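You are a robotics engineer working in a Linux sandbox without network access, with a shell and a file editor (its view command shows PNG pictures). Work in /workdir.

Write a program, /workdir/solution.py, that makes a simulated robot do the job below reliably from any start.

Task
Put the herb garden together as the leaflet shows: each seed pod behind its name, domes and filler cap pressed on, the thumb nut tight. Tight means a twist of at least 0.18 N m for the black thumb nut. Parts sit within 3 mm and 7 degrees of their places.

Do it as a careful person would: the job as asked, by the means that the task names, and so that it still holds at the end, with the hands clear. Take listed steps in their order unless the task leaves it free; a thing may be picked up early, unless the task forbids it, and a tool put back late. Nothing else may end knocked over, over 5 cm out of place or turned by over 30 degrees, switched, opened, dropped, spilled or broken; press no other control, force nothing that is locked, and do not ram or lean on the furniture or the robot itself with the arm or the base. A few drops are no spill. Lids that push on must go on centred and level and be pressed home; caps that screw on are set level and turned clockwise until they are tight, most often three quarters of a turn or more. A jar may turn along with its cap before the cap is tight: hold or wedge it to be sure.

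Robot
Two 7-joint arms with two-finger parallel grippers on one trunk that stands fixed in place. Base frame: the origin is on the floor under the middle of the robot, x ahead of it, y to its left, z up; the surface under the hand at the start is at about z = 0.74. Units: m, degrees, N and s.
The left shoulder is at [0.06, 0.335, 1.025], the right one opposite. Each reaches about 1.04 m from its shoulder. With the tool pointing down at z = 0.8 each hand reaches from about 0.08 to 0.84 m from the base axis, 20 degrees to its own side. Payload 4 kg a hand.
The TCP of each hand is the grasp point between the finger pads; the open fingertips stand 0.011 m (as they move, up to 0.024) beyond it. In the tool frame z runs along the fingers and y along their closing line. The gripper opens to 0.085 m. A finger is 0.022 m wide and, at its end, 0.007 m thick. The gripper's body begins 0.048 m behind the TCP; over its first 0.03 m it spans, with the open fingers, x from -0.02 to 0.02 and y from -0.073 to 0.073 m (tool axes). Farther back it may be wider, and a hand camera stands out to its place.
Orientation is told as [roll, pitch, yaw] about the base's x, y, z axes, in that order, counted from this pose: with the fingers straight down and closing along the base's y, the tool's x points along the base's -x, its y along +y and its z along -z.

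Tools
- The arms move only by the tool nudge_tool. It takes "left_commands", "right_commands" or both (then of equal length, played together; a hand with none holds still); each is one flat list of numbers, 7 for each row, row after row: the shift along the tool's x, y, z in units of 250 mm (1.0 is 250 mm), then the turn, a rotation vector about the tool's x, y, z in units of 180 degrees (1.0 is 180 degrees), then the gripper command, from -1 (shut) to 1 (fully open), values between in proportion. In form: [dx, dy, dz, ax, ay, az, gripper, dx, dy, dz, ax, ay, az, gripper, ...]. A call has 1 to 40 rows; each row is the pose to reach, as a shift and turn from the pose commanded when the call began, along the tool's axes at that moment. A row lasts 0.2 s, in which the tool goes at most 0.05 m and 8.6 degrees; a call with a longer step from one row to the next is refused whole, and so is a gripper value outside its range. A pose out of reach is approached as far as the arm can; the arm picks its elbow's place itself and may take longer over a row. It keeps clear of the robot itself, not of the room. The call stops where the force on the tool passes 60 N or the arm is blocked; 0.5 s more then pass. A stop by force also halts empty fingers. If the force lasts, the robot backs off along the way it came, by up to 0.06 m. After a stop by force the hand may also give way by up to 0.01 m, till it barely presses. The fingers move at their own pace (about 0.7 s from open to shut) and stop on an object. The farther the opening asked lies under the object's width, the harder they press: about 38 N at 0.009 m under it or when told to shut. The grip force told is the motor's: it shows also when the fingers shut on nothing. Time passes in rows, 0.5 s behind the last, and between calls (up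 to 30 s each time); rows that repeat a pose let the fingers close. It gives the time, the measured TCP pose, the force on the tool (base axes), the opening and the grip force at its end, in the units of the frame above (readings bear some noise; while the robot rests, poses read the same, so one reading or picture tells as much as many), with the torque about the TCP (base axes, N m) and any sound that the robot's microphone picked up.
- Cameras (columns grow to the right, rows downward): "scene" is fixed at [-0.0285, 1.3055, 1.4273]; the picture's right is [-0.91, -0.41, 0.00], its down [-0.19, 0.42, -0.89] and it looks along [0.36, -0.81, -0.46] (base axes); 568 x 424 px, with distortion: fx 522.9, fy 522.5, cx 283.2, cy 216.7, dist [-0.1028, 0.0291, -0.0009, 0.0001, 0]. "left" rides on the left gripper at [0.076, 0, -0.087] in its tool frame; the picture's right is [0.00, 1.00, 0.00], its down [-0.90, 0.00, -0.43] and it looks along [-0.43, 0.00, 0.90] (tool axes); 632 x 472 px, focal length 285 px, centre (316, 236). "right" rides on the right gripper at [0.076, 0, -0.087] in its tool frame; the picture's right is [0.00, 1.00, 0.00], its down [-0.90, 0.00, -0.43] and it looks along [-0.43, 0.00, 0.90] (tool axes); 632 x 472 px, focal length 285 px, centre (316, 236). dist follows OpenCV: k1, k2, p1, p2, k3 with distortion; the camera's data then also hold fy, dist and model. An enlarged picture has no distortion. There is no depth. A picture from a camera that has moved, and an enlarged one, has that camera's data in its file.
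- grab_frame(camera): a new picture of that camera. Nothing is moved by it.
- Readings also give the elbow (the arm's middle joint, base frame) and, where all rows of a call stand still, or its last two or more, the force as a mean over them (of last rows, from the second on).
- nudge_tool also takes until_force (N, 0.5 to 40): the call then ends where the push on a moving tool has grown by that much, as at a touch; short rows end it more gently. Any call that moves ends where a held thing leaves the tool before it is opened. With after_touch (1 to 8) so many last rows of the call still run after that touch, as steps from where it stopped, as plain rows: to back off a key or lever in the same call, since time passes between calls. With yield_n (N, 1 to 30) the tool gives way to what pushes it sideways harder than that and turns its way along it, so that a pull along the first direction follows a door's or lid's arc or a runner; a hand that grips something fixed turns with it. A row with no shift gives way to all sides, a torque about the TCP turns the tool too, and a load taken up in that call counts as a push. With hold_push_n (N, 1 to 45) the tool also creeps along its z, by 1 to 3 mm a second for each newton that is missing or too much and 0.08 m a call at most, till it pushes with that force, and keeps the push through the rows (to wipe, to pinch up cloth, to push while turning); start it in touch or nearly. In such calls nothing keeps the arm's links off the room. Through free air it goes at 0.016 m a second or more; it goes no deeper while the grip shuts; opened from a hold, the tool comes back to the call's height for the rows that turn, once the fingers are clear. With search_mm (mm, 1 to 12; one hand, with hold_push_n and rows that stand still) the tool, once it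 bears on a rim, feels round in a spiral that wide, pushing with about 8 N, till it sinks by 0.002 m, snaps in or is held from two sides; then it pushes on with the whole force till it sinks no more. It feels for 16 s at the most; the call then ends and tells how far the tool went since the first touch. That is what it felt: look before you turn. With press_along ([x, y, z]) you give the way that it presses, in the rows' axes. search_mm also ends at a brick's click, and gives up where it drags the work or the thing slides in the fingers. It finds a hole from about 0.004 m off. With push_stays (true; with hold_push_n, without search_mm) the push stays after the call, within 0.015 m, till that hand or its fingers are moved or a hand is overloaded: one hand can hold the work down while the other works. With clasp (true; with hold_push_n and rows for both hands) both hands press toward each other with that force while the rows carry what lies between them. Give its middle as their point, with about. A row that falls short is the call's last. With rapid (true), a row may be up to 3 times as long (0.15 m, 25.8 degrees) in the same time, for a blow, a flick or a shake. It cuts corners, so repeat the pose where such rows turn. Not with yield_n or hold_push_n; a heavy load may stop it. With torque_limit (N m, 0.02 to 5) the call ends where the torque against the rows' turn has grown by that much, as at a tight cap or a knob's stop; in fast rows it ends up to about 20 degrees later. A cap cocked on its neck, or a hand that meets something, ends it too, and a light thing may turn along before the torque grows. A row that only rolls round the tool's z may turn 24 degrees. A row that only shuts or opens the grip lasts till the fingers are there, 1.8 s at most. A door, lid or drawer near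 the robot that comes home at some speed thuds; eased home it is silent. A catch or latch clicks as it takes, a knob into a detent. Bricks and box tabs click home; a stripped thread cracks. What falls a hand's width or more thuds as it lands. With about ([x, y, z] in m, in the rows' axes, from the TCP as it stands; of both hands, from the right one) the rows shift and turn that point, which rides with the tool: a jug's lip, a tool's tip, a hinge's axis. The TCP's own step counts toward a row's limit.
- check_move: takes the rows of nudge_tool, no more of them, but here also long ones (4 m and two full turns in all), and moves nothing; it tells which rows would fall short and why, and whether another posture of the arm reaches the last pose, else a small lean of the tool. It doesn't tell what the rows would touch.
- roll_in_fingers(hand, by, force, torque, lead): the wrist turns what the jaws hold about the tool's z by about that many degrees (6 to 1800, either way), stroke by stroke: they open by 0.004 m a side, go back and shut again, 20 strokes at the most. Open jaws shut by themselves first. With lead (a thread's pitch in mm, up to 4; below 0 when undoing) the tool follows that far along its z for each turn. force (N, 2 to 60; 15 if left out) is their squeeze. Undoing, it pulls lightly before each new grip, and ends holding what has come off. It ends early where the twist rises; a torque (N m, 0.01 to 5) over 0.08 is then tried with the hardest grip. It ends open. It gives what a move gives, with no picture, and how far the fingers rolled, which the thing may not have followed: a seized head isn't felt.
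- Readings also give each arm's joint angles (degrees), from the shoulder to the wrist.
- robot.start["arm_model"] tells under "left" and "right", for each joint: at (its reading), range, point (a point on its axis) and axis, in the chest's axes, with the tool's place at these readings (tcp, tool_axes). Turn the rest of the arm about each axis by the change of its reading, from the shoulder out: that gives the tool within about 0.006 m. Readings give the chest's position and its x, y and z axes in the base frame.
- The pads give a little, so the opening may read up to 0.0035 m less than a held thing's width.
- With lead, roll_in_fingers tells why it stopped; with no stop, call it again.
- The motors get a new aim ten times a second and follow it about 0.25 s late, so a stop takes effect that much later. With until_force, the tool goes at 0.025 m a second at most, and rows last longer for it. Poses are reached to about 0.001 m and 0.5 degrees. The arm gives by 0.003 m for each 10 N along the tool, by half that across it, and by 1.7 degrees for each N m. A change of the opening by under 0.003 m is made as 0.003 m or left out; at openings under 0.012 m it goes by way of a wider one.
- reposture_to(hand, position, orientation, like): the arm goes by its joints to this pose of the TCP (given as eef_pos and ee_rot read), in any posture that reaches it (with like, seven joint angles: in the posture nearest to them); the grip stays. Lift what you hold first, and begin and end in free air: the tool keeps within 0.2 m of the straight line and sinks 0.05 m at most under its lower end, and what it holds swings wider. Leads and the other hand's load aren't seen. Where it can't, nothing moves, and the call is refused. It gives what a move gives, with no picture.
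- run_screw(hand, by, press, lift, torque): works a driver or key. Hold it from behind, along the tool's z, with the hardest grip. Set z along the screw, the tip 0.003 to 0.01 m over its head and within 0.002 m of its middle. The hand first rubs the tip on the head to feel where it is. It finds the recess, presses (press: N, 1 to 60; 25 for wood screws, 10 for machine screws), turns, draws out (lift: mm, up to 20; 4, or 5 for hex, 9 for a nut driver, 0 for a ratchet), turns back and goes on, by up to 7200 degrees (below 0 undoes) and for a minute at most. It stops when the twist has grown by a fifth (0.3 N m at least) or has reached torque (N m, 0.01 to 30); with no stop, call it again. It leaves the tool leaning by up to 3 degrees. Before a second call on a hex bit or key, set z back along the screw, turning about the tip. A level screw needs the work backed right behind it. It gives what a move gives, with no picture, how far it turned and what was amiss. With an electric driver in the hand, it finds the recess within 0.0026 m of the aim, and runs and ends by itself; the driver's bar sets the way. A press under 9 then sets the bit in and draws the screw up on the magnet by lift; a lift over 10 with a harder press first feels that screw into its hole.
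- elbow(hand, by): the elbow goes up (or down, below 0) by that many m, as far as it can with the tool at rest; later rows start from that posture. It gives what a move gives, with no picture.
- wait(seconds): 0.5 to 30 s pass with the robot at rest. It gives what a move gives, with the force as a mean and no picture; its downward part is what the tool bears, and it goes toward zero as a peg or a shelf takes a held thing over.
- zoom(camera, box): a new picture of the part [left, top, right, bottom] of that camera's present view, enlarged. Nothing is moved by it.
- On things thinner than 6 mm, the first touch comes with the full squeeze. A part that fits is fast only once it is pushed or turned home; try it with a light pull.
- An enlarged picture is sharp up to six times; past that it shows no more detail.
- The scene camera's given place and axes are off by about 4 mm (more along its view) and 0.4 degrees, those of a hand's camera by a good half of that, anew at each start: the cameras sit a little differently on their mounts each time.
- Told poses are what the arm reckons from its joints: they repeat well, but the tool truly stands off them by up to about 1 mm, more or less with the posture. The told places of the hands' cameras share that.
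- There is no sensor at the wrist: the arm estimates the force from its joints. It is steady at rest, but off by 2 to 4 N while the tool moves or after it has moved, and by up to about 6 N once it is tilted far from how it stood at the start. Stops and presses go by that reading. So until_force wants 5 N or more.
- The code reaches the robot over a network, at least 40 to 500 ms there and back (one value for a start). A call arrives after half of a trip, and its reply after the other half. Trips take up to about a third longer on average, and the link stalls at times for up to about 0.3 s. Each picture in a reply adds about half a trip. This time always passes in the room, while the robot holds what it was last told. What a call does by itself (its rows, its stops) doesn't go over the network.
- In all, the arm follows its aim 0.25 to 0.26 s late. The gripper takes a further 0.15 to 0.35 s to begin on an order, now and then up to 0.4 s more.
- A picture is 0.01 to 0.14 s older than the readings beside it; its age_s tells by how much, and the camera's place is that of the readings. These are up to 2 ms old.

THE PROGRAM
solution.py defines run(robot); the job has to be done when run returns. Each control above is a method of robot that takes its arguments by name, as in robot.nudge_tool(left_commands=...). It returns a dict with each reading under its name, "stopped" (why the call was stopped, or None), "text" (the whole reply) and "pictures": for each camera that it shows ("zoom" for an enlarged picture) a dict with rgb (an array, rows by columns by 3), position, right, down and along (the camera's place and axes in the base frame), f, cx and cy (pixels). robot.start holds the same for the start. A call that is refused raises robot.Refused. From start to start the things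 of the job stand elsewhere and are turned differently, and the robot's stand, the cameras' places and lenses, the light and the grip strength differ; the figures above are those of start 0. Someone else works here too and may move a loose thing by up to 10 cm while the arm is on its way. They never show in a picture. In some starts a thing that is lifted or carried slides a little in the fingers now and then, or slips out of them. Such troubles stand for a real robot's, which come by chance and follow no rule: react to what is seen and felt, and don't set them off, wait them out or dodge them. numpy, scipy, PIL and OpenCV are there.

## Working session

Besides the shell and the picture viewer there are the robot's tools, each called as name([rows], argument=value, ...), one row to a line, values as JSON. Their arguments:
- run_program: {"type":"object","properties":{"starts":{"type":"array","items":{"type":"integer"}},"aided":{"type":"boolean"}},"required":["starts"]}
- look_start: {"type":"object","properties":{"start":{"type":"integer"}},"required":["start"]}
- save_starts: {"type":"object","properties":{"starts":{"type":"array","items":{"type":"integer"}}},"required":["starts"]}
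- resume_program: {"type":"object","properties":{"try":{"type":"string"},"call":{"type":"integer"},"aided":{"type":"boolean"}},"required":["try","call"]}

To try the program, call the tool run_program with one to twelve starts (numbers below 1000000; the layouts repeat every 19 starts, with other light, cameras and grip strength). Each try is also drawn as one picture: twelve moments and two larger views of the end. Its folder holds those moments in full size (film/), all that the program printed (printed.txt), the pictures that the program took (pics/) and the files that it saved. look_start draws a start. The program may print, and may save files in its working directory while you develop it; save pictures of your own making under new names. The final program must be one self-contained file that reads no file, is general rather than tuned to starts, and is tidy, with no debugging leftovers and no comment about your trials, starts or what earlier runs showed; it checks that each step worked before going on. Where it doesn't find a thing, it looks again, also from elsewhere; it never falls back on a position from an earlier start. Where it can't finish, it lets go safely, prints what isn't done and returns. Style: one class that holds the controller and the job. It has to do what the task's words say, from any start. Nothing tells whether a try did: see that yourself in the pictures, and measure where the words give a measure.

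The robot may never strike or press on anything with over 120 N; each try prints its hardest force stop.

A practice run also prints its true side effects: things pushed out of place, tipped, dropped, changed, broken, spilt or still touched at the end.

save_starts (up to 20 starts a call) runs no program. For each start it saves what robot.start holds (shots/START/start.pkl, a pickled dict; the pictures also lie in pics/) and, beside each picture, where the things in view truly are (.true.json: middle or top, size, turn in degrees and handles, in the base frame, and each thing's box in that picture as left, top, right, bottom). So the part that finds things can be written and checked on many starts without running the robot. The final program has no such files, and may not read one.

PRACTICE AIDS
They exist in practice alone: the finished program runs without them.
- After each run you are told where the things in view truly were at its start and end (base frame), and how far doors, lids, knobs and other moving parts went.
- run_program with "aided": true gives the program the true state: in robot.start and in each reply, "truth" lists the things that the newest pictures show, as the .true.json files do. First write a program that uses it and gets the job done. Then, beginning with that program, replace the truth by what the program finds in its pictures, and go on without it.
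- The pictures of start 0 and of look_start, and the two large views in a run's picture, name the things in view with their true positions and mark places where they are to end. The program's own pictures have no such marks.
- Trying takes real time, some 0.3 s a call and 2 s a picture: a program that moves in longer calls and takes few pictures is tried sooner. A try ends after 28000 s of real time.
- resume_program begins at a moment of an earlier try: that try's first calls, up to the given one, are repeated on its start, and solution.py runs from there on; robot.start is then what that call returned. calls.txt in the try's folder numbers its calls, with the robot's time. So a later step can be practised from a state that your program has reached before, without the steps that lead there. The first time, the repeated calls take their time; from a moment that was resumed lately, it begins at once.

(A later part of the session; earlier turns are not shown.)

```bash
cd /workdir && cat src/b_see.py src/c_find.py
```

```text
    # ---------------------------------------------------------------- seeing

    @staticmethod
    def project(view, points):
        local = (points - view.pose[:3, 3]) @ view.pose[:3, :3]
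        return view.centre + view.focal * local[..., :2] / np.maximum(local[..., 2:], 5)

    @staticmethod
    def classes_at(view, pixels):
        rows, columns = view.classes.shape
        u = np.clip(np.rint(pixels[..., 0]), 0, columns - 1).astype(int)
        v = np.clip(np.rint(pixels[..., 1]), 0, rows - 1).astype(int)
        return view.classes[v, u]

    def make_view(self, hand, picture):
        """Sorts a picture's pixels by colour, with the green mat as the reference."""
        rgb = cv2.GaussianBlur(picture['rgb'].astype(np.float32), (0, 0), .7) + 4
        sample = np.log(rgb[::4, ::4].reshape(-1, 3))
        red, blue = (sample[:, 1:2] - sample[:, ::2]).T
        mat = sample[(blue > .17) & (red > 0) & (red + blue > .3) & (sample[:, 1] > 3.9)]
        if len(mat) > 3000 or hand not in self.mat_colour:
            self.mat_colour[hand] = np.median(mat, axis=0)
        ratio = np.log(rgb) - self.mat_colour[hand]
        light = ratio.mean(axis=2)
        a, b = ratio[..., 0] - ratio[..., 1] - .16, ratio[..., 2] - ratio[..., 1] - .17
        chroma, hue = np.hypot(a, b), np.degrees(np.arctan2(b, a))

        def tinted(middle, spread, least, most=9.):
            return (abs((hue - middle + 180) % 360 - 180) < spread) & (chroma > least) & (chroma < most)

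        lit = light > -1
        rules = {
            MAT: tinted(-133, 28, .13, .42) & (light > -1.3),
            PALE: (chroma < .13) & (light > -.3) | (chroma < .18) & (light > 0) & (a > -.04),
            BLACK: (light < -1.3) | (light < -.03) & (chroma < .14) | (light < -.8) & (a > -.08),
            BROWN: tinted(-42, 35, .15) & (light < -.6),
            WOOD: tinted(-55, 18, .25, .68) & lit,
            CLEAR: (b - a > .08) & (chroma < .4) & (light > -.15),
            BLUE: tinted(133, 25, .3), PURPLE: tinted(56, 22, .25) & lit,
            RED: tinted(-5, 20, .4) & lit, ORANGE: tinted(-54, 16, .62) & lit,
            YELLOW: tinted(-83, 12, .45) & lit, GREEN: tinted(-128, 20, .42) & lit}
        classes = np.full(light.shape, SEEN, np.uint16)
        for colour, mask in rules.items():
            classes[mask] |= colour
        classes[[0, 1, -2, -1]] = classes[:, [0, 1, -2, -1]] = 0
        grey = rgb.mean(axis=2)
        told = np.eye(4)
        told[:3] = np.column_stack([picture['right'], picture['down'], picture['along'],
                                    1000 * np.asarray(picture['position'])])
        view = Record(hand=hand, told=told, pose=told @ self.mount[hand], tool=self.tool(hand),
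                      focal=picture['f'], centre=np.array([picture['cx'], picture['cy']]) - .5,
                      classes=classes,
                      shades=np.dstack([grey, 1.5 * (rgb[..., 0] - rgb[..., 1]),
                                        1.5 * (rgb[..., 2] - rgb[..., 1])]))
        for box in self.hand_boxes(self.gap(hand))[:11]:
            corners = np.array(list(product(*box.T)))
            self.blank(view, self.apply(view.tool, corners), grow=1.5)
        return view

    def blank(self, view, corners, colours=SEEN, grow=1.5):
        """Takes the pixels of these colours inside a body's outline out of a view."""
        mask = np.zeros(view.classes.shape, np.uint8)
        hull = cv2.convexHull(np.rint(self.project(view, corners)).astype(np.int32))
        distance = np.linalg.norm(corners.mean(axis=0) - view.pose[:3, 3])
        cv2.fillConvexPoly(mask, hull, 1)
        cv2.polylines(mask, [hull], True, 1, int(2 * grow * view.focal / distance) + 2)
        view.classes[(mask > 0) & (view.classes & colours > 0)] = 0

    def without(self, view, parts, by_colour=False):
        """A copy of a view in which these parts count neither for nor against anything."""
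        view = Record(**{**vars(view), 'classes': view.classes.copy()})
        for part in parts:
            for body in self.shapes[part.kind]:
                colours = body.colours if by_colour and body.colours else SEEN
                self.blank(view, self.apply(part.pose, body.corners), colours)
        return view

    def outline(self, shape, pose, view, spacing=2.5):
        """Points on a shape's outline in a view, their outward normals and the colours inside."""
        eye = view.pose[:3, 3]
        loops = []
        for body in shape:
            corners = self.apply(pose, body.corners)
            order = cv2.convexHull(self.project(view, corners).astype(np.float32), returnPoints=False)
            loop = corners[order[:, 0]]
            normals = np.cross(np.roll(loop, -1, axis=0) - loop, loop - eye)
            normals /= np.linalg.norm(normals, axis=1, keepdims=True) + 1e-9
            loops.append((loop, normals))
        rows = []
        for index, (body, (loop, normals)) in enumerate(zip(shape, loops)):
            length = np.linalg.norm(np.roll(loop, -1, axis=0) - loop, axis=1).sum()
            points, edge = self.resample(loop, np.clip(spacing, length / 160, length / 32))
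            keep = np.ones(len(points), bool)
            for other, (_, walls) in enumerate(loops):
                in_front = other > body.on if body.on is not None else other != index
                if in_front and shape[other].on is None:
                    keep &= ((points - eye) @ walls.T).max(axis=1) > (.4 if other < index else -.2)
            rows.append((points[keep], normals[edge][keep], np.full(keep.sum(), body.colours),
                         np.full(keep.sum(), index)))
        return [np.concatenate(column) for column in zip(*rows)]

    def edges(self, shape, pose, view, reach):
        """Looks across a shape's outline for edges: how far off they are and how strong."""
        points, normals, colours, _ = self.outline(shape, pose, view)
        total = len(points)
        seen = self.classes_at(view, self.project(view, points)) > 0
        points, normals, colours = points[seen], normals[seen], colours[seen, None]
        if len(points) < 8:
            return None
        pixel = np.median((points - view.pose[:3, 3]) @ view.pose[:3, 2]) / view.focal
        step = max(.5 * pixel, reach / 40)
        side = max(2, round(max(1.5 * pixel, 1.) / step))
        count = int(reach / step) + 2 * side + 1
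        offsets = step * np.arange(-count, count + 1)
        pixels = self.project(view, points[:, None] + offsets[:, None] * normals[:, None])
        shades = cv2.remap(view.shades, pixels.astype(np.float32), None, cv2.INTER_LINEAR,
                           borderMode=cv2.BORDER_REPLICATE)
        slope = np.linalg.norm(np.roll(shades, -1, axis=1) - np.roll(shades, 1, axis=1), axis=2)
        before, after = np.roll(slope, 1, axis=1), np.roll(slope, -1, axis=1)
        peak = (slope > before) & (slope >= after)
        peak[:, :side + 1] = peak[:, -side - 1:] = False
        offsets = offsets + step * (after - before) / np.maximum(4 * slope - 2 * before - 2 * after, 1e-6) * peak
        classes = self.classes_at(view, pixels)
        inside, outside = np.roll(classes, side, axis=1), np.roll(classes, -side, axis=1)
        fitting = (colours == 0) | (inside & colours > 0) & (outside & colours == 0)
        contrast = slope * max(1., pixel / step) / 2
        strength = peak * (classes > 0) * (.25 + .75 * fitting) * contrast ** 2 / (contrast ** 2 + 40)
        return Record(points=points, normals=normals, offsets=offsets, strength=strength,
                      pixel=pixel, total=total)

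    def fit(self, shape, pose, views, slack, reach=6., about=None):
        """Moves a shape until its outline lies on the edges in the views.

        `slack` tells how far it may shift along and turn round the axes of the frame `about`.
        The result's `match` is the share of the visible outline that has found an edge.
        """
        about = self.frame(*pose[:3, 3]) if about is None else about
        slack = np.maximum(slack, 1e-4) * np.r_[1, 1, 1, np.radians([1, 1, 1])]
        axes, change = about[:3, :3], np.zeros(6)
        result = Record(pose=pose)
        for widths in ((reach / 2, reach / 2, reach / 3), (reach / 4, reach / 6, 0), (0, 0, 0)):
            found = [self.edges(shape, result.pose, view, max(3 * widths[0], 3)) for view in views]
            if not any(found):
                return Record(pose=pose, match=0., shown=0.)
            pivot, step = about[:3, 3] + axes @ change[:3], np.zeros(6)
            for width in np.repeat(widths, 2):
                stiffness, pull = np.diag(slack ** -2), -change / slack ** 2
                for seen in filter(None, found):
                    sigma = max(width, .45, .7 * seen.pixel)
                    rates = np.hstack([seen.normals @ axes, np.cross(seen.points - pivot, seen.normals) @ axes])
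                    near = seen.strength * np.exp(-.5 * ((seen.offsets - (rates @ step)[:, None]) / sigma) ** 2)
                    support = near.sum(axis=1)
                    seen.weight = support / (support + .12)
                    seen.target = (near * seen.offsets).sum(axis=1) / (support + 1e-9)
                    trust = seen.weight / max(seen.pixel, .6) ** 2
                    stiffness += rates.T @ (trust[:, None] * rates)
                    pull += rates.T @ (trust * seen.target)
                step = np.linalg.solve(stiffness, pull)
            change += step
            move = self.frame(*change[:3], *np.degrees(change[3:]))
            weights = np.concatenate([seen.weight for seen in found if seen])
            result = Record(pose=about @ move @ np.linalg.inv(about) @ pose, match=np.mean(weights > .5),
                            shown=max(len(seen.points) / seen.total for seen in found if seen))
        return result

    def likeness(self, shape, pose, views):
        """How well the colours inside and outside a shape's outline agree with it (1 at best)."""
        tally = np.zeros((len(shape), 2))
        for view in views:
            points, normals, colours, body = self.outline(shape, pose, view)
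            inside = self.classes_at(view, self.project(view, points - 2.5 * normals))
            outside = self.classes_at(view, self.project(view, points + 3.5 * normals))
            agree = np.where(inside & colours, 1., np.where(inside & MAT, -1., -.3)) - (outside & colours > 0)
            counts = (inside > 0) & (colours > 0)
            np.add.at(tally, body[counts], np.column_stack([agree, np.ones(len(agree))])[counts])
        weight = np.sqrt(tally[:, 1])
        return (weight * tally[:, 0] / (tally[:, 1] + 1)).sum() / (weight.sum() + .5)

    def proposals(self, shape, stances, views, area, count):
        """Likely poses of a shape: its top view is slid over the views' evidence in plan."""
        cell = 4.
        xs, ys = (np.arange(low, high, cell) for low, high in area)
        grid = np.stack([*np.meshgrid(xs, ys, indexing='ij'), np.zeros((len(xs), len(ys)))], axis=-1)
        above = Record(pose=self.frame(0, 0, 5000, 180), focal=5000., centre=np.zeros(2))
        classes, evidence = {}, {}

        def plan(level, colours):
            if level not in classes:
                classes[level] = np.array([self.classes_at(view, self.project(view, grid + (0, 0, level)))
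                                           for view in views])
            if (level, colours) not in evidence:
                seen = classes[level]
                votes = np.where(seen & colours, 1., np.where(seen & MAT, -1., -.4 * (seen > 0)))
                evidence[level, colours] = np.float32(votes.sum(axis=0) / ((seen > 0).sum(axis=0) + .3))
            return evidence[level, colours]

        scores = []
        for stance in stances:
            points, normals, colours, _ = self.outline(shape, stance, above, 4)
            levels = np.rint(points[:, 2] / 6) * 6
            half = int(abs(points[:, :2]).max() / cell) + 3
            score = np.zeros(grid.shape[:2], np.float32)
            for level, colour in set(zip(levels[colours > 0], colours[colours > 0])):
                chosen = (levels == level) & (colours == colour)
                kernel = np.zeros((2 * half + 1,) * 2, np.float32)
                for offset, vote in ((-3, .6), (6, -.4)):
                    cells = np.rint((points + offset * normals)[chosen, :2] / cell).astype(int) + half
                    np.add.at(kernel, tuple(cells.T), vote / (colours > 0).sum())
                score += cv2.filter2D(plan(level, colour), -1, kernel, borderType=cv2.BORDER_CONSTANT)
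            scores.append(score)
        scores, poses = np.array(scores), []
        while len(poses) < count and scores.max() > .15:
            best, i, j = np.unravel_index(scores.argmax(), scores.shape)
            poses.append(self.shifted(stances[best], xs[i], ys[j]))
            alike = [np.trace(stance[:3, :3].T @ stances[best][:3, :3]) > 2.5 for stance in stances]
            scores[alike, max(i - 5, 0):i + 6, max(j - 5, 0):j + 6] = 0
        return poses

    # ---------------------------------------------------------------- finding things

    def look(self, hand, at=None, field=None):
        """A new view from a hand's camera, enlarged round a point if a field width is given."""
        if field is None:
            return self.make_view(hand, self.call('grab_frame', camera=hand)['pictures'][hand])
        wide = self.robot.start['pictures'][hand]
        size = np.array(wide['rgb'].shape[1::-1])
        camera = Record(pose=self.tool(hand) @ CAMERA, focal=wide['f'], centre=size / 2)
        distance = np.linalg.norm(at - camera.pose[:3, 3])
        half = size / 2 * np.clip(field * camera.focal / distance / size[1], 1 / 5, 1)
        middle = np.clip(self.project(camera, np.asarray(at)), half, size - half)
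        box = [int(round(edge)) for edge in (*(middle - half), *(middle + half))]
        return self.make_view(hand, self.call('zoom', camera=hand, box=box)['pictures']['zoom'])

    def find(self, kind, views, area=WORKSPACE):
        """The pose of the most likely thing of a kind that is not yet known, or None."""
        shape = self.shapes[kind]
        turns = (0,) if kind in ROUND else range(0, 360, 4)
        stances = [self.frame(z=TABLE, yaw=turn) for turn in turns]
        best, best_score = None, .4
        for pose in self.proposals(shape, stances, views, area, 5):
            pose = self.fit(shape, pose, views, (10, 10, 0, 0, 0, 0 if kind in ROUND else 5), 10).pose
            score = self.likeness(shape, pose, views)
            if score > best_score:
                best, best_score = pose, score
        return best

    def missing(self):
        known = [part.kind for part in self.parts]
        return [kind for kind, count in KIT.items() for _ in range(count - known.count(kind))]

    def take_stock(self, views, kinds):
        """Adds the things of these kinds that the views show to the known parts."""
        views = [self.without(view, self.parts, by_colour=True) for view in views]
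        for kind in kinds:
            pose = self.find(kind, views)
            if pose is not None:
                new = [Record(kind=kind, pose=pose, place=None)]
                if kind == 'holder':
                    new.append(Record(kind='post', pose=self.shifted(pose, z=HOLDER_FLOOR), place=None))
                self.parts += new
                views = [self.without(view, new, by_colour=True) for view in views]

    def overview(self, hand, spots):
        """Views from high over these (x, y to the hand's own side, lean), for either hand."""
        views = []
        for x, y, lean in spots:
            spot = np.array([x, y * np.sign(SHOULDERS[hand][1]), TABLE + 360])
            yaw = self.heading(spot - SHOULDERS[hand]) + 180
            self.travel(hand, self.within_reach(hand, self.tool_pose(*spot, 0, lean, yaw)), WIDEST)
            views.append(self.look(hand))
        return views

    def survey(self):
        """Finds everything on the table and calibrates both cameras on the way."""
        views = [self.make_view(hand, self.robot.start['pictures'][hand]) for hand in HANDS]
        views += self.overview('right', SURVEY_SPOTS) + self.overview('left', SURVEY_SPOTS)
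        self.complete(views, LARGE)
        for hand in HANDS:
            views += self.calibrate(hand)
        for view in views:
            view.pose = view.told @ self.mount[view.hand]
        for part in self.parts:
            if part.kind != 'post':
                part.pose = self.fit(self.shapes[part.kind], part.pose, views, (5, 5, 0, 0, 0, 3)).pose
        self.complete(views, KIT)
        return views

    def complete(self, views, kinds):
        """Looks for what is missing of these kinds, from other places too if need be."""
        for hand, spots in ((None, ()), *product(HANDS, (OTHER_SPOTS,))):
            wanted = [kind for kind in self.missing() if kind in kinds]
            if wanted:
                views += self.overview(hand, spots)
                self.take_stock(views, wanted)

    def calibrate(self, hand):
        """Finds how the camera sits on the hand from views of the deck at two turns and heights."""
        deck = self.part('deck')
        probes = np.array(list(product((-100, 100), (-50, 50), (DECK_TOP,))), float)
        views, sights = [], []
        for yaw, height in ((180, 380), (180, 190), (0, 190)):
            pose = self.tool_pose(*deck.pose[:2, 3], TABLE + height, yaw=yaw)
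            self.travel(hand, self.within_reach(hand, pose @ self.frame(-76 + height / 8, 0, 87)), WIDEST)
            views.append(self.look(hand))
            result = self.fit(self.shapes['deck'], deck.pose, views[-1:], (9, 9, 4, .5, .5, 3), 10)
            if result.match < .7:
                raise self.Setback('the deck was not seen well enough to calibrate on')
            sights.append(self.apply(np.linalg.inv(views[-1].pose) @ result.pose, probes))

        def misfit(x):
            truth = self.apply(deck.pose @ self.frame(x[6], x[7], yaw=x[8]), probes)
            errors = [self.apply(view.told @ self.frame(*x[:6]), sight) - truth
                      for view, sight in zip(views, sights)]
            return np.r_[np.ravel(np.array(errors) * (1, 1, .5)) / .6, x[:3] / 2.5, x[3:6] / .25]

        solution = least_squares(misfit, np.zeros(9))
        self.mount[hand] = self.frame(*solution.x[:6])
        return views

    def part(self, kind):
        for part in self.parts:
            if part.kind == kind:
                return part
        raise self.Setback(f'no {kind} was found')

    def forget(self, part):
        self.parts = [other for other in self.parts if other is not part]

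    def settle(self):
        """Lets the seated parts follow what they sit on."""
        for part in self.seated:
            part.pose = part.place.base.pose @ part.place.pose

    def locate(self, part, view):
        """Measures a loose part in a close view; False if it is not where it was thought to be."""
        slack = (8, 8, 0, 0, 0, 0 if part.kind in ROUND else 4)
        result = self.fit(self.shapes[part.kind], part.pose, [view], slack, 4 if part.kind == 'post' else 7)
        if result.match < .6 or result.shown < .3:
            return False
        if part.kind != 'post' and self.likeness(self.shapes[part.kind], result.pose, [view]) < .3:
            return False
        part.pose = result.pose
        return True

    def relocate(self, part, view):
        """Looks for a loose part that has gone from its place: near by first, then everywhere."""
        self.forget(part)
        area = [(middle - 150, middle + 150) for middle in part.pose[:2, 3]]
        pose = self.find(part.kind, [self.without(view, self.parts, by_colour=True)], area)
        if pose is None:
            raise self.Setback(f'the {part.kind} is no longer where it was')
        part.pose = pose
        self.parts.append(part)

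    def locate_base(self, hand, place, view):
        """Measures, with the part in hand, the thing that it goes on."""
        base = place.base
        others = [part for part in self.parts if part.place and part.kind not in ('deck', 'hood', base.kind)]
        view = self.without(view, others + [self.held[hand].part])
        if base.kind == 'deck':
            result = self.fit(self.shapes['seated deck'], base.pose, [view], (6, 6, 0, 0, 0, 2))
        elif base.kind == 'trough':
            result = self.fit(self.shapes['trough'], base.pose, [view], (6, 6, 0, 0, 0, 2))
        elif base.kind == 'post':
            result = self.fit(self.shapes['post'], base.pose, [view], (3, 3, 0, 0, 0, 2), 5)
        else:
            result = self.fit(self.shapes['hood'][1::2], base.pose, [view], (3, 3, 1, 2, 2, 2), 5,
                              base.pose @ self.frame(0, HUB_Y, HUB_TOP))
        if result.match < .5 or result.shown < .15:
            raise self.Setback(f'the {base.kind} is not where it was')
        if base.kind == 'deck':
            self.part('trough').pose = result.pose @ np.linalg.inv(base.place.pose)
        elif base.place:
            base.place.pose = np.linalg.inv(base.place.base.pose) @ result.pose
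        base.pose = result.pose
        self.settle()

    def locate_held(self, hand, view):
        """Measures how the part sits in the fingers now."""
        hold = self.held[hand]
        part = hold.part
        about = view.tool.copy()
        about[:3, 3] = self.apply(view.tool @ hold.pose, GRIPS[part.kind].pinch)
        result = self.fit(self.shapes[part.kind], view.tool @ hold.pose, [view], (1, .5, .3, .2, .3, .3), 4, about)
        if result.match > .5:
            hold.pose = np.linalg.inv(view.tool) @ result.pose
        part.pose = view.tool @ hold.pose
```

```bash
cd /workdir && cat src/d_move.py
```

```text
    # ---------------------------------------------------------------- the arms

    def call(self, control, **arguments):
        try:
            reply = getattr(self.robot, control)(**arguments)
        except self.robot.Refused as refusal:
            raise self.Setback(f'{control} was refused: {refusal}') from refusal
        self.state = {**self.state, **reply}
        self.snaps += 'heard: snap' in reply['text']
        return reply

    def tool_pose(self, *coordinates, **angles):
        """A pose of the tool; with no roll and pitch its fingers point straight down."""
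        return self.frame(*coordinates, **angles) @ DOWN

    def tool(self, hand):
        return self.tool_pose(*1000 * np.array(self.state[hand + '_eef_pos']), *self.state[hand + '_ee_rot'])

    def gap(self, hand):
        return 1000 * self.state[hand + '_finger_gap']

    @staticmethod
    def fingertip(gap):
        """How far the fingertips stand beyond the TCP at this opening."""
        return np.sqrt(57.15 ** 2 - (gap / 2 - 4.9) ** 2) - 32.3

    def hand_boxes(self, gap):
        """Boxes (low and high corner, tool frame) round fingers and palm, then camera and wrist."""
        half, tip = gap / 2, self.fingertip(gap)
        finger = np.array([
            [(-11, half, tip - 38), (11, half + 7.5, tip)],
            [(-11, half, tip - 45), (11, half + 14, tip - 7)],
            [(-19.5, half, tip - 62), (19.5, half + 20, tip - 40)],
            [(-14, half, tip - 62), (14, half + 32, tip - 45)],
            [(-19.5, half / 2 + 4, -92), (19.5, 58 + gap / 6, tip - 62)]])
        rest = [[(-20, -42, -100), (20, 42, -48)], [(65, -14, -115), (97, 14, -78)],
                [(-55, -20, -120), (70, 20, -80)], [(-44, -44, -330), (44, 44, -98)],
                [(35, -46, -162), (80, 46, -138)]]
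        return np.vstack([finger, np.sort(finger * (1, -1, 1), axis=1), rest])

    @staticmethod
    def wrist(hand, pose):
        return pose[:3, 3] - WRIST_TO_TCP * pose[:3, 2] - SHOULDERS[hand]

    def swing(self, hand, pose):
        """The hand's turn about the vertical, from 0 to 360 between the stops of its last joint."""
        return (self.heading(-pose[:3, 0]) - self.heading(self.wrist(hand, pose))) % 360

    def strain(self, hand, pose):
        """How awkward a pose is for an arm: 0 when easy, infinite when out of reach."""
        wrist = self.wrist(hand, pose)
        span = np.linalg.norm(wrist)
        if not NEAREST < span < FARTHEST:
            return np.inf
        rise = np.arcsin(wrist[2] / span) - np.arccos(
            (span ** 2 + FOREARM ** 2 - UPPER_ARM ** 2) / (2 * span * FOREARM))
        outward = wrist[:2] / np.linalg.norm(wrist[:2])
        forearm = np.r_[np.cos(rise) * outward, np.sin(rise)] @ pose[:3, :3]
        bend = np.degrees(np.arccos(forearm[2]))
        from_stop = min(180 - abs(self.heading(forearm)), 180 - abs(self.swing(hand, pose) - 180))
        if not 15 < bend < 108 or from_stop < 15 or (pose[:2, :2] @ forearm[:2]) @ outward < 0:
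            return np.inf
        return max(0, span - 690) / 20 + max(0, 50 - from_stop) / 15 + max(0, 30 - bend) / 10

    def within_reach(self, hand, pose):
        """The pose, drawn toward the shoulder or pushed away from it as far as the arm needs."""
        wrist = self.wrist(hand, pose)
        flat = np.linalg.norm(wrist[:2])
        near, far = np.sqrt(np.maximum(np.array([NEAREST, FARTHEST]) ** 2 - wrist[2] ** 2, 0))
        return self.shifted(pose, *wrist[:2] * (np.clip(flat, near, far) / flat - 1))

    def line(self, hand, start, goal, step=40.):
        """Poses from start to goal, a row apart, turning the way that the last joint allows."""
        ends = np.array([np.r_[pose[:3, 3], Rotation.from_matrix((pose @ DOWN)[:3, :3]).as_euler('xyz', degrees=True)]
                         for pose in (start, goal)])
        turn = (ends[1, 5] - ends[0, 5] + 180) % 360 - 180
        if abs(turn) > 5 or np.linalg.norm(ends[1, :2] - ends[0, :2]) > 100:
            joint = self.state[hand + '_joint angles'][6] * np.sign(-SHOULDERS[hand][1]) + 180
            swing = joint + (self.swing(hand, start) - joint + 180) % 360 - 180
            turn = (self.swing(hand, goal) + self.heading(self.wrist(hand, goal))
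                    - swing - self.heading(self.wrist(hand, start)))
        way = np.r_[ends[1, :5] - ends[0, :5], turn]
        count = int(max(np.linalg.norm(way[:3]) / step, np.linalg.norm(way[3:]) / 7.5)) + 1
        return [self.tool_pose(*ends[0] + way * (row + 1) / count) for row in range(count)]

    def nudge(self, hand, rows, **options):
        """Runs rows of (shift, rotation vector, opening); tells why the call stopped, if it did."""
        numbers = [float(number) for shift, turn, opening in rows
                   for number in (*np.divide(shift, 250), *np.divide(turn, 180), 2 * opening / WIDEST - 1)]
        stop = self.call('nudge_tool', **{hand + '_commands': numbers}, **options)['stopped']
        self.opening[hand] = rows[-1][2]
        hold = self.held[hand]
        if hold and (self.gap(hand) < hold.gap - 1.8 or 'held thing left' in (stop or '')):
            self.held[hand] = None
            self.forget(hold.part)
            raise self.Setback(f'the {hold.part.kind} slipped out of the fingers')
        return stop

    def follow(self, hand, poses, opening=None, **options):
        """Takes the tool through these poses, in as few calls as their rows allow."""
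        opening = self.opening[hand] if opening is None else opening
        origin, poses = self.tool(hand), list(poses)
        while poses:
            rows, last, back = [], np.zeros(6), np.linalg.inv(origin)
            while poses and len(rows) < 38 and np.linalg.norm(last[3:]) < 150:
                origin = poses.pop(0)
                step = back @ origin
                row = np.r_[step[:3, 3], Rotation.from_matrix(step[:3, :3]).as_rotvec(degrees=True)]
                count = int(max(np.linalg.norm(row[:3] - last[:3]) / 49, np.linalg.norm(row[3:] - last[3:]) / 8.5)) + 1
                rows += [(between[:3], between[3:], opening) for between in np.linspace(last, row, count + 1)[1:]]
                last = row
            stop = self.nudge(hand, rows, **options)
            if stop and not options:
                raise self.Setback(f'the {hand} hand was stopped: {stop}')
            if stop:
                return stop
        return None

    def move(self, hand, goal, step=30., opening=None, **options):
        path = [self.within_reach(hand, pose) for pose in self.line(hand, self.tool(hand), goal, step)]
        return self.follow(hand, path, opening, **options)

    def rise(self, hand, height):
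        self.move(hand, self.shifted(self.tool(hand), z=height))

    def grip(self, hand, opening):
        self.nudge(hand, [((0, 0, 0), (0, 0, 0), max(opening, 0))])

    def lower(self, hand, goal, force=6):
        """Goes over the goal and down to it, till a touch; tells how far above it the tool ends."""
        above = self.shifted(goal, z=self.tool(hand)[2, 3] - goal[2, 3])
        path = self.line(hand, self.tool(hand), above, 4) + self.line(hand, above, goal, 5)
        self.follow(hand, path, until_force=force)
        return self.tool(hand)[2, 3] - goal[2, 3]

    def push(self, hand, force, rows=8, **options):
        """Presses straight down with this force."""
        down = [float(value) for value in -self.tool(hand)[2, :3]]
        self.nudge(hand, [((0, 0, 0), (0, 0, 0), self.opening[hand])] * rows,
                   hold_push_n=force, press_along=down, **options)

    # ---------------------------------------------------------------- keeping clear

    def obstacles(self, *left_out):
        """Points on the surfaces of all known things but these and what the hands hold."""
        left_out = [*left_out, *(hold.part for hold in self.held.values() if hold)]
        return np.vstack([np.zeros((1, 3))] + [
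            self.apply(part.pose, body.skin) for part in self.parts for body in self.shapes[part.kind]
            if body.on is None and not any(part is other for other in left_out)])

    @staticmethod
    def bottom(pose, boxes):
        return pose[2, 3] + np.minimum(*(boxes * pose[2, :3]).transpose(1, 0, 2)).sum(axis=1).min()

    def room(self, cloud, pose, boxes, below=30.):
        """The least distance from boxes at a pose to the points, but for those well below them."""
        near = cloud[(cloud[:, 2] > self.bottom(pose, boxes) - below)
                     & (abs(cloud[:, :2] - pose[:2, 3]).max(axis=1) < 260)]
        local = np.float32((near - pose[:3, 3]) @ pose[:3, :3])[:, None]
        outside = np.maximum(np.maximum(np.float32(boxes[:, 0]) - local, local - np.float32(boxes[:, 1])), 0)
        return np.sqrt((outside ** 2).sum(axis=2).min(initial=900))

    def is_free(self, hand, pose, cloud, gap):
        """Whether hand and load pass here, well clear of what is known and over all small things."""
        bodies = [(pose, self.hand_boxes(gap))]
        hold = self.held[hand]
        if hold:
            bodies.append((pose @ hold.pose, np.array([[body.corners.min(axis=0), body.corners.max(axis=0)]
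                                                       for body in self.shapes[hold.part.kind]])))
        return all(self.bottom(*body) > TABLE + 85 and self.room(cloud, *body) > 16 for body in bodies)

    def above(self, hand, pose, gap):
        """The lowest free pose over this one."""
        cloud = self.obstacles()
        for height in range(0, 400, 8):
            raised = self.within_reach(hand, self.shifted(pose, z=height))
            if self.is_free(hand, raised, cloud, gap):
                return raised
        raise self.Setback('there is no room over the work')

    def travel(self, hand, goal, opening=None):
        """Goes up as far as needed, across and down to the goal, with the other hand out of the way."""
        other = HANDS[hand == 'left']
        if self.working == other:
            self.park(other)
        self.working = hand
        start, cloud = self.tool(hand), self.obstacles()
        gap = max(self.gap(hand), opening or 0)
        for height in np.arange(min(start[2, 3], goal[2, 3]), TABLE + 480, 15):
            first, second = (self.shifted(pose, z=max(0, height - pose[2, 3])) for pose in (start, goal))
            across = [self.within_reach(hand, pose) for pose in (first, *self.line(hand, first, second))]
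            if all(self.is_free(hand, pose, cloud, gap) for pose in across):
                break
        else:
            raise self.Setback('there is no free way')
        if first[2, 3] > start[2, 3]:
            up = [self.within_reach(hand, pose) for pose in self.line(hand, start, first, 30)]
            if opening is not None and opening > self.opening[hand]:
                self.follow(hand, up)
                across = across[1:]
            else:
                across = up + across
        else:
            across = across[1:]
        if second[2, 3] > goal[2, 3]:
            across += [self.within_reach(hand, pose) for pose in (second, *self.line(hand, second, goal, 25))]
        self.follow(hand, across, opening)
        error = np.linalg.inv(across[-1]) @ self.tool(hand)
        if np.linalg.norm(error[:3, 3]) > 12 or np.trace(error[:3, :3]) < 2.99:
            raise self.Setback(f'the {hand} arm fell short of its goal')

    def park(self, hand):
        side = np.sign(SHOULDERS[hand][1])
        spot = np.array([400, 520 * side, TABLE + 330])
        swing = np.clip(self.swing(hand, self.tool(hand)), 90, 270)
        self.travel(hand, self.tool_pose(*spot, yaw=self.heading(spot - SHOULDERS[hand]) + swing))
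        self.working = None
```

```bash
cd /workdir && cat src/e_job.py src/z_dev.py src/x_data.py tp.py lay.py
```

```text
    # ---------------------------------------------------------------- planning

    def grasp(self, part, turn, lean):
        """The tool's pose that holds a part, with the jaws at this turn and leaning about their line."""
        grip = GRIPS[part.kind]
        angle = np.radians(lean)
        bite = (grip.pinch[2] - grip.tip - 11 * abs(np.sin(angle))) / np.cos(angle)
        return (part.pose @ self.tool_pose(*grip.pinch, 0, lean, turn)
                @ self.frame(z=bite - self.fingertip(grip.width)))

    def awkwardness(self, hand, pose, climb):
        return self.strain(hand, pose) + self.strain(hand, self.shifted(pose, z=climb))

    def crowding(self, cloud, pose, gaps):
        room = min(self.room(cloud, pose, self.hand_boxes(gap), .5) for gap in gaps)
        return np.inf if room < 3.5 else 30 / room - 1

    def plan_put(self, hand, part, hold, place, swing):
        """The cost and turn of the best way to set a held part into a place."""
        if place.kind == 'nut' and place.base and hold[2, 2] > -.995:
            return np.inf, None
        width, cloud = GRIPS[part.kind].width, self.obstacles(part)
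        options = []
        for turn in place.turns:
            pose = self.seat(place, turn) @ np.linalg.inv(hold)
            aim = 300 if place.kind == 'nut' and place.base else swing
            options.append((self.awkwardness(hand, pose, place.entry + 15)
                            + abs(self.swing(hand, pose) - aim) / 90, turn, pose))
        best = np.inf, None
        for cost, turn, pose in sorted(options, key=lambda option: option[0]):
            if cost < best[0]:
                cost += self.crowding(cloud, pose, (width, width + RELEASE))
                best = min(best, (cost, turn), key=lambda option: option[0])
        return best

    def plan_pick(self, part, place, hands=HANDS):
        """The best hand, turn, lean and opening to take a part with for a place, or None."""
        grip, cloud = GRIPS[part.kind], self.obstacles(part)
        options = []
        for hand, turn, lean in product(hands, grip.turns, LEANS):
            pose = self.grasp(part, turn, lean)
            cost = (self.awkwardness(hand, pose, 50) + abs(lean) / 5 + (hand != self.working)
                    + abs(self.swing(hand, pose) - self.swing(hand, self.tool(hand))) / 120
                    + 8 * (part.kind == 'hood' and turn != grip.turns[0]))
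            options.append(Record(hand=hand, turn=turn, lean=lean, pose=pose, cost=cost))
        best, hopeless = Record(cost=np.inf), set()
        for option in sorted(options, key=lambda option: option.cost):
            if option.cost >= best.cost:
                break
            family = option.hand, option.lean, part.kind in ROUND or option.turn
            if family in hopeless:
                continue
            crowding, option.opening = min(
                (self.crowding(cloud, option.pose, (grip.width, grip.width + spare)) + extra, grip.width + spare)
                for spare, extra in ((16, 0), (9, 2)))
            option.cost += crowding
            if option.cost < best.cost:
                cost, _ = self.plan_put(option.hand, part, np.linalg.inv(option.pose) @ part.pose, place,
                                        self.swing(option.hand, option.pose))
                if cost == np.inf:
                    hopeless.add(family)
                option.cost += cost
                best = min(best, option, key=lambda option: option.cost)
        return best if best.cost < np.inf else None

    def seat(self, place, turn):
        base = place.base.pose if place.base else np.eye(4)
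        if place.kind == 'nut' and place.base:
            return self.frame(*self.apply(base, place.pose[:3, 3]), yaw=turn)
        return base @ place.pose @ self.frame(yaw=turn)

    def resting_place(self, part):
        """A free spot on the table that both hands reach, to change the grip on a part."""
        cloud = self.obstacles(part)[:, :2]
        spots = np.array(list(product(range(300, 640, 20), range(-360, 361, 20))), float)
        free = np.array([np.linalg.norm(cloud - spot, axis=1).min() for spot in spots])
        far = np.max([np.linalg.norm(spots - shoulder[:2], axis=1) for shoulder in SHOULDERS.values()], axis=0)
        spot = spots[np.argmax(np.minimum(free, 90) - np.maximum(far - 660, 0) / 2 - abs(spots[:, 0] - 480) / 20)]
        return Record(kind=part.kind, base=None, pose=self.frame(*spot, TABLE), turns=ANY_TURN, entry=5)

    # ---------------------------------------------------------------- handling

    def pick(self, part, place):
        """Takes a part for a place. Returns the hand and the place it can bring the part to."""
        for _ in range(5):
            goal = place
            plan = self.plan_pick(part, goal)
            if plan is None:
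                goal = self.resting_place(part)
                plan = self.plan_pick(part, goal)
            if plan is None:
                raise self.Setback(f'no hand can get at the {part.kind}')
            hand, grip = plan.hand, GRIPS[part.kind]
            lookout = self.shifted(plan.pose, z=45) @ self.frame(-50 * (part.kind == 'post'))
            self.travel(hand, self.above(hand, lookout, plan.opening), plan.opening)
            before = part.pose
            view = self.look(hand, *((self.apply(part.pose, (0, 0, SHOULDER)), 70) if part.kind == 'post' else ()))
            if not self.locate(part, view):
                self.relocate(part, view)
            elif np.linalg.norm(part.pose[:3, 3] - before[:3, 3]) < 6:
                break
        else:
            raise self.Setback(f'the {part.kind} could not be measured')
        pose = self.grasp(part, plan.turn, plan.lean)
        top = max(self.apply(part.pose, body.corners)[:, 2].max() for body in self.shapes[part.kind])
        hover = self.shifted(pose, z=top + 8 - self.bottom(pose, self.hand_boxes(plan.opening)))
        self.descend(hand, hover)
        if self.lower(hand, pose) > 2.5 and self.lower(hand, pose) > 2.5:
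            raise self.Setback(f'the fingers met something on their way round the {part.kind}')
        self.grip(hand, grip.width - grip.squeeze)
        if not -4 < self.gap(hand) - grip.width < 2.5 or self.state[hand + '_grip_force'] < 5:
            self.grip(hand, plan.opening)
            raise self.Setback(f'the fingers did not get hold of the {part.kind}')
        tool = self.tool(hand)
        hold = np.linalg.inv(tool) @ part.pose
        hold[1, 3] -= self.apply(hold, grip.pinch)[1]
        self.held[hand] = Record(part=part, pose=hold, gap=self.gap(hand))
        return hand, goal

    def descend(self, hand, goal):
        """Goes across at the present height, then down to the goal."""
        start = self.tool(hand)
        corner = self.within_reach(hand, self.shifted(goal, z=max(0, start[2, 3] - goal[2, 3])))
        path = self.line(hand, start, corner, 25)
        if np.linalg.norm(corner[:2, 3] - start[:2, 3]) > 10:
            path.append(corner)
        self.follow(hand, path + [self.within_reach(hand, pose) for pose in self.line(hand, corner, goal, 18)])

    def aim(self, hand, place):
        """Measures the held part and its place from close by; returns the tool's pose that seats it."""
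        hold = self.held[hand]
        for _ in range(3):
            cost, turn = self.plan_put(hand, hold.part, hold.pose, place, self.swing(hand, self.tool(hand)))
            if turn is None:
                raise self.Setback(f'the {place.kind} cannot be brought to its place as it is held')
            planned = self.seat(place, turn) @ np.linalg.inv(hold.pose)
            aside = {'deck': 100, 'hood': 45, 'nut': 70}.get(place.kind, 50)
            lookout = self.shifted(planned, z=place.entry + 10) @ self.frame(-aside)
            self.travel(hand, self.above(hand, lookout, self.gap(hand)))
            view = self.look(hand)
            self.locate_held(hand, view)
            if place.kind in ('hood', 'nut') and place.base:
                view = self.look(hand, self.apply(self.part('post').pose, (0, 0, SHOULDER + HUB_TOP)), 70)
            if place.base:
                self.locate_base(hand, place, view)
            goal = self.seat(place, turn) @ np.linalg.inv(hold.pose)
            if np.linalg.norm(goal[:3, 3] - planned[:3, 3]) < 10:
                break
        return goal

    def insert(self, hand, place):
        """Brings the held part into its place, feeling for the way if it catches on a rim."""
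        for _ in range(3):
            goal = self.aim(hand, place)
            self.travel(hand, self.shifted(goal, z=place.entry + 5))
            leeway = min(place.entry / 2, 4) + 2
            goal = self.shifted(goal, z=-2)
            if self.lower(hand, goal) < leeway:
                return
            self.push(hand, 10, 2, search_mm=4)
            if self.lower(hand, self.shifted(self.tool(hand), z=goal[2, 3] - self.tool(hand)[2, 3])) < leeway:
                return
        raise self.Setback(f'the {place.kind} did not go into its place')

    def release(self, hand, place):
        hold, self.held[hand] = self.held[hand], None
        part = hold.part
        self.grip(hand, GRIPS[part.kind].width + RELEASE)
        if place.base:
            part.place = place
            self.seated.append(part)
            self.settle()
        else:
            part.pose = self.frame(*(self.tool(hand) @ hold.pose)[:2, 3], TABLE)

    def press_home(self, hand, part):
        """Presses on top of a part with the fingertips."""
        top = max(body.corners[:, 2].max() for body in self.shapes[part.kind])
        yaw = self.heading(-self.tool(hand)[:3, 0])
        touch = self.tool_pose(*self.apply(part.pose, (0, 0, top + self.fingertip(PRESS_GAP))), yaw=yaw)
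        self.move(hand, self.shifted(self.tool(hand), z=touch[2, 3] + 14 - self.tool(hand)[2, 3]))
        self.grip(hand, PRESS_GAP)
        self.lower(hand, self.shifted(touch, z=-4))
        self.push(hand, 45, 12)

    def draw_near(self, hand):
        """Slides the trough, by the handle of the deck in it, to where the hands reach all its places."""
        trough = self.part('trough')
        needs = [('right', (*hole, 170)) for hole in PLANT_HOLES]
        needs += [('left', (*FILLER_HOLE, 170)), ('left', (*DIPSTICK_HOLE, 190)), ('left', (0, SOCKET_Y, 260))]
        cloud = self.obstacles(trough)
        boxes = np.array([[body.corners.min(axis=0), body.corners.max(axis=0)] for body in self.shapes['trough']])

        def shortfall(shift):
            pose = self.shifted(trough.pose, *shift)
            spans = [np.linalg.norm(self.wrist(arm, self.tool_pose(*self.apply(pose, spot)))) for arm, spot in needs]
            return max(0, max(spans) - (FARTHEST - 12))

        def room(shift):
            return self.room(cloud, self.shifted(trough.pose, *shift), boxes)

        shifts = np.array(list(product(range(0, -260, -10), range(-150, 151, 10))), float)
        costs = [10 * shortfall(shift) + np.linalg.norm(shift) for shift in shifts]
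        least, best = min(room((0, 0)) - 1, 12), (np.inf, None)
        for cost, shift in sorted(zip(costs, shifts), key=lambda option: option[0]):
            if cost < best[0] and room(shift) > least:
                cost += 4 * max(0, least + 13 - room(shift))
                if cost < best[0] and all(room(shift * share) > least for share in np.linspace(0, 1, 8)):
                    best = cost, shift
        if best[1].any():
            self.move(hand, self.shifted(self.tool(hand), *best[1]), 10)
            trough.pose = self.shifted(trough.pose, *best[1])

    def turn(self, hand, angle, opening, sink=0., step=24., **options):
        count = int(np.ceil(abs(angle) / step))
        rows = [((0, 0, sink * share), (0, 0, angle * share), opening) for share in np.arange(1, count + 1) / count]
        return self.nudge(hand, rows, **options)

    def tighten(self, hand):
        """Runs the nut down the stud, stroke by stroke, and pulls it tight."""
        grip = GRIPS['nut']
        light, hard, wide = grip.width - 5, grip.width - 12, grip.width + 12
        self.turn(hand, self.swing(hand, self.tool(hand)) - 45, light, step=20, hold_push_n=5)
        self.held[hand] = None
        for _ in range(12):
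            self.grip(hand, wide)
            self.turn(hand, self.swing(hand, self.tool(hand)) - 315, wide)
            self.grip(hand, light)
            if self.turn(hand, 270, light, .75, torque_limit=.2):
                self.grip(hand, hard)
                twists = []
                while len(twists) < 7 and sum(twist > .38 for twist in twists) < 2:
                    self.turn(hand, 5, hard, step=2.5)
                    twists.append(self.state[hand + '_wrist_torque'][2])
                if max(twists) > .38:
                    return
        raise self.Setback('the nut did not get tight')

    def install(self, place):
        """Fetches a part and fits it into its place."""
        while True:
            loose = [part for part in self.parts if part.kind == place.kind and not part.place]
            if not loose:
                raise self.Setback(f'no {place.kind} was found')
            part = min(loose, key=lambda part: part.pose[0, 3])
            hand, goal = self.pick(part, place)
            hold = self.held[hand]
            self.insert(hand, goal)
            if goal is place:
                break
            self.release(hand, goal)
        snaps = self.snaps
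        if place.kind == 'deck':
            self.draw_near(hand)
        elif place.kind in ('dome', 'cap'):
            self.push(hand, 22)
        elif place.kind == 'nut':
            self.tighten(hand)
        self.held[hand] = hold
        self.release(hand, place)
        if place.kind in ('dome', 'cap') and self.snaps == snaps:
            self.press_home(hand, part)
        self.inspect(hand, part)

    def inspect(self, hand, part):
        self.move(hand, self.above(hand, self.shifted(self.tool(hand), z=45), self.gap(hand)))
        self.look(hand)

    # ---------------------------------------------------------------- the job

    def read_labels(self, views):
        """The herb that each plant hole is labelled with."""
        deck, votes = self.part('deck'), np.zeros((len(PLANT_HOLES), len(HERBS)))
        for (row, (x, _)), view in product(enumerate(PLANT_HOLES), views):
            spots = [(x + dx, LABEL_Y + dy, DECK_TOP) for dx, dy in product(range(-22, 23, 4), (-5, 0, 5))]
            classes = self.classes_at(view, self.project(view, self.apply(deck.pose, spots)))
            votes[row] += [np.count_nonzero(classes & colour) for colour in HERBS.values()]
        return [list(HERBS)[column] for column in linear_sum_assignment(-votes)[1]]

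    def places(self, herbs):
        """The leaflet's steps, in its order."""
        def place(kind, base, x, y, z, entry, turns=ANY_TURN):
            return Record(kind=kind, base=self.part(base), pose=self.frame(x, y, z), entry=entry, turns=turns)

        yield place('deck', 'trough', 0, 0, DECK_FOOT, 8, (0,))
        for hole in PLANT_HOLES:
            yield place('basket', 'deck', *hole, DECK_TOP - 42, 42)
        for herb, hole in zip(herbs, PLANT_HOLES):
            yield place(herb, 'deck', *hole, DECK_TOP - 26, 40)
        for hole in PLANT_HOLES:
            yield place('dome', 'deck', *hole, DECK_TOP + 7, 7)
        yield place('cap', 'deck', *FILLER_HOLE, DECK_TOP - 10, 10)
        yield place('dipstick', 'deck', *DIPSTICK_HOLE, DECK_TOP - 49, 49)
        yield place('post', 'trough', 0, SOCKET_Y, POST_FOOT, RIM - POST_FOOT, (0, 90, 180, 270))
        yield place('hood', 'post', 0, -HUB_Y, SHOULDER, STUD_TOP - SHOULDER, (0,))
        yield place('nut', 'hood', 0, HUB_Y, HUB_TOP + 6, 5)

    def recover(self):
        """Gets the hand up and clear after a setback and takes stock of the loose things anew."""
        hand = self.working
        if hand:
            if self.held[hand]:
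                place = self.resting_place(self.held[hand].part)
                self.insert(hand, place)
                self.release(hand, place)
            self.move(hand, self.above(hand, self.shifted(self.tool(hand), z=30), self.gap(hand)))
        self.parts = [part for part in self.parts if part.place or part.kind in (*LARGE, 'post')]
        self.complete(self.overview('right', SURVEY_SPOTS) + self.overview('left', SURVEY_SPOTS), KIT)

    def run(self):
        views = self.survey()
        for place in self.places(self.read_labels(views)):
            for attempt in range(2):
                try:
                    self.install(place)
                    break
                except self.Setback as setback:
                    print(f'{place.kind}: {setback}')
                    self.recover()
        if self.working:
            self.park(self.working)


def run(robot):
    HerbGarden(robot).run()


import pickle, time, traceback
class Dev(HerbGarden):
    n=0
    def __init__(s,robot):
        s.logf=open('log.txt','w'); s.T0=time.time(); s.truths={}; s.tag=''; s.ncall=0
        super().__init__(robot)
    def log(s,*a): print(f"{s.state['t']:.0f} c{s.ncall}",*a,file=s.logf,flush=True)
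    def call(s,control,**kw):
        s.ncall+=1
        try: r=super().call(control,**kw)
        except s.Setback as e: s.log('REFUSED',e); raise
        heard=[l for l in r['text'].split('\n') if l.startswith('heard')]
        if control=='nudge_tool':
            h='left' if 'left_commands' in kw else 'right'; o={k:v for k,v in kw.items() if 'commands' not in k and k!='press_along'}
            s.log('  .',h[0],len(kw[h+'_commands'])//7,o or '',(np.array(r[h+'_eef_pos'])*1000).round(1).tolist(),r[h+'_ee_rot'],'F',r[h+'_ft_force'],'Tz',r[h+'_wrist_torque'][2],'g',round(r[h+'_finger_gap']*1000,1),r[h+'_grip_force'],'q7',r[h+'_joint angles'][6],(r['stopped'] or '')[:110],heard or '')
        return r
    def make_view(s,hand,picture):
        v=super().make_view(hand,picture); v.n=s.n
        d=dict(picture); d['jpg']=cv2.imencode('.png',d.pop('rgb'))[1]
        hold=s.held[hand]
        pickle.dump(dict(hand=hand,picture=d,state={k:x for k,x in s.state.items() if k not in('pictures','arm_model')},mount=s.mount,tag=s.tag,mat=dict(s.mat_colour),
            parts=[(p.kind,p.pose,bool(p.place)) for p in s.parts],hold=hold and (hold.part.kind,hold.pose)),open(f'v{s.n:03d}.pkl','wb'))
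        s.log('view',s.n,hand,s.tag); s.n+=1
        return v
def ps(p): return np.r_[p[:3,3],Rotation.from_matrix(p[:3,:3]).as_euler('xyz',degrees=True)].round(1).tolist()
def run(robot):
    g=Dev(robot); T={}
    def note():
        for t in g.state.get('truth',[]): T[t['name']]=t
    for h in HANDS: g.make_view(h,robot.start['pictures'][h])
    note()
    g.overview('right',SURVEY_SPOTS); note(); g.overview('left',SURVEY_SPOTS); note()
    for kind,name,off in(('deck','grey planter deck',0),('trough','herb trough',-18.5),('post','lamp post',0)):
        t=T[name]; g.parts.append(Record(kind=kind,place=None,pose=g.frame(*np.array(t['centre'][:2])*1000,t['foot_top_z'][0]*1000,yaw=t['yaw'])@g.frame(0,off)))
    for h in HANDS:
        try: g.calibrate(h); print(h,ps(g.mount[h]),g.state['t'])
        except g.Setback as e: print(e)
        if h=='left':
            p=g.part('post'); yaw=180
            pose=g.tool_pose(*p.pose[:2,3],TABLE+232,yaw=yaw)@g.frame(-50)
            try:
                g.travel(h,g.within_reach(h,pose)); g.tag='post'; g.look(h,g.apply(p.pose,(0,0,150)),70); g.tag=''
            except g.Setback as e: print(e)
import pickle,numpy as np,cv2,time,types
from scipy.spatial.transform import Rotation
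src=''.join(open('src/'+f).read() for f in('a_head.py','b_see.py','c_find.py','d_move.py','e_job.py'))
exec(src)
def G(s=3): return HerbGarden(types.SimpleNamespace(start=pickle.load(open(f'shots/{s}/start.pkl','rb'))))
def pv(g,f,hand='left',gap=.085):
    p=pickle.load(open(f,'rb'))
    Rc=np.c_[p['right'],p['down'],p['along']]; M=np.array([[0,1,0],[-.9025,0,-.4307],[-.4307,0,.9025]]).T
    R=Rc@M.T; t=np.array(p['position'])-R@[.076,0,-.087]
    g.state=dict(g.state); g.state[hand+'_eef_pos']=t; g.state[hand+'_ee_rot']=Rotation.from_matrix(R@np.diag([-1,1,-1.])).as_euler('xyz',degrees=True); g.state[hand+'_finger_gap']=gap
    v=g.make_view(hand,p); v.rgb=p['rgb']; return v
def draw(g,v,items,sc=1,im=None):
    im=cv2.resize(v.rgb[:,:,::-1],None,fx=sc,fy=sc,interpolation=cv2.INTER_CUBIC) if im is None else im
    for shape,pose in items:
        P,N,C,B=g.outline(g.shapes[shape] if isinstance(shape,str) else shape,pose,v)
        px=g.project(v,P); ok=g.classes_at(v,px)>0
        for (a,b),o in zip((px+.5)*sc-.5,ok):
            if abs(a)<5000 and abs(b)<5000: cv2.circle(im,(int(a*8),int(b*8)),7,(255,0,255) if o else (255,255,0),-1,cv2.LINE_AA,3)
    return im
def cls(v):
    im=np.zeros((*v.classes.shape,3),np.uint8)
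    for c,col in((SEEN,(128,0,128)),(MAT,(60,110,60)),(PALE,(230,230,230)),(BLACK,(70,70,70)),(BROWN,(20,60,110)),(WOOD,(100,160,200)),(CLEAR,(255,220,150)),(BLUE,(255,0,0)),(PURPLE,(220,0,160)),(RED,(0,0,255)),(ORANGE,(0,130,255)),(YELLOW,(0,240,255)),(GREEN,(0,255,0))): im[v.classes&c>0]=col
    return im
def tile(ims,n,f='v/m1.png',sc=1):
    ims=[cv2.resize(i,None,fx=sc,fy=sc,interpolation=cv2.INTER_AREA) for i in ims]
    while len(ims)%n: ims.append(ims[0]*0)
    cv2.imwrite(f,np.vstack([np.hstack(ims[i:i+n]) for i in range(0,len(ims),n)]))
def ps(p): return np.r_[p[:3,3],Rotation.from_matrix(p[:3,:3]).as_euler('xyz',degrees=True)].round(2).tolist()
def resid(g,kind,pose,v,reach=2.5):
    shape=g.shapes[kind]; P,N,C,B=g.outline(shape,pose,v); ok=g.classes_at(v,g.project(v,P))>0; B=B[ok]
    e=g.edges(shape,pose,v,reach); sc=e.strength*np.exp(-.5*(e.offsets/1.2)**2); k=sc.argmax(1); i=np.arange(len(k)); o=e.offsets[i,k]; good=sc[i,k]>.05
    n=e.normals@pose[:3,:3]; out=[]
    for b in np.unique(B):
        m=good&(B==b)
        if m.sum()<8: continue
        A=np.c_[n[m,0],n[m,1],n[m,0]**2,n[m,1]**2]; x=np.linalg.solve(A.T@A+.05*np.eye(4),A.T@o[m]); out.append(f'{b}:{x.round(1).tolist()}')
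    return ' '.join(out)
import json,glob,numpy as np,cv2
def truth(s):
    T=[]
    for f in sorted(glob.glob(f'shots/{s}/pics/*.true.json')):
        for t in json.load(open(f))['things']:
            if not any(q['name']==t['name'] and np.linalg.norm(np.array(q['centre'])-t['centre'])<.005 for q in T): T.append(t)
    return T
if __name__=='__main__':
  ims=[]
  for s in range(19):
    im=np.full((300,470,3),255,np.uint8)
    P=lambda x,y:(int(235-y*350),int(335-x*350))
    for sh in (.335,-.335):
        cv2.circle(im,P(.06,sh),int(.715*350),(200,200,200),1)
    for t in truth(s):
        c=t['centre'];n=t['name'];a=np.radians(t['yaw']);ex=np.array([np.cos(a),np.sin(a)]);ey=np.array([-np.sin(a),np.cos(a)])
        col={'net':(0,0,0),'gre':(0,160,0),'pur':(160,0,160),'yel':(0,200,220),'red':(0,0,220),'cle':(255,180,100),'ora':(0,120,255)}.get(n[:3],(90,90,90))
        if 'deck' in n: col=(90,90,90)
        if any(k in n for k in('trough','deck','hood','post')):
            w,h=t['size'][:2]
            pts=[P(*(np.array(c[:2])+ex*i*w/2+ey*j*h/2)) for i,j in((1,1),(1,-1),(-1,-1),(-1,1))]
            cv2.polylines(im,[np.array(pts)],True,col,1); cv2.line(im,P(*c[:2]),P(*(np.array(c[:2])+ey*h/2)),col,1)
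        else: cv2.circle(im,P(*c[:2]),int(t['size'][0]/2*350),col,-1)
    cv2.putText(im,str(s),(5,20),0,.7,(0,0,0),2); cv2.rectangle(im,(0,0),(469,299),(0,0,0))
    ims.append(im)
  ims.append(ims[0]*0+255)
  cv2.imwrite('v/lay.png',np.vstack([np.hstack(ims[i:i+4]) for i in range(0,20,4)]))
```

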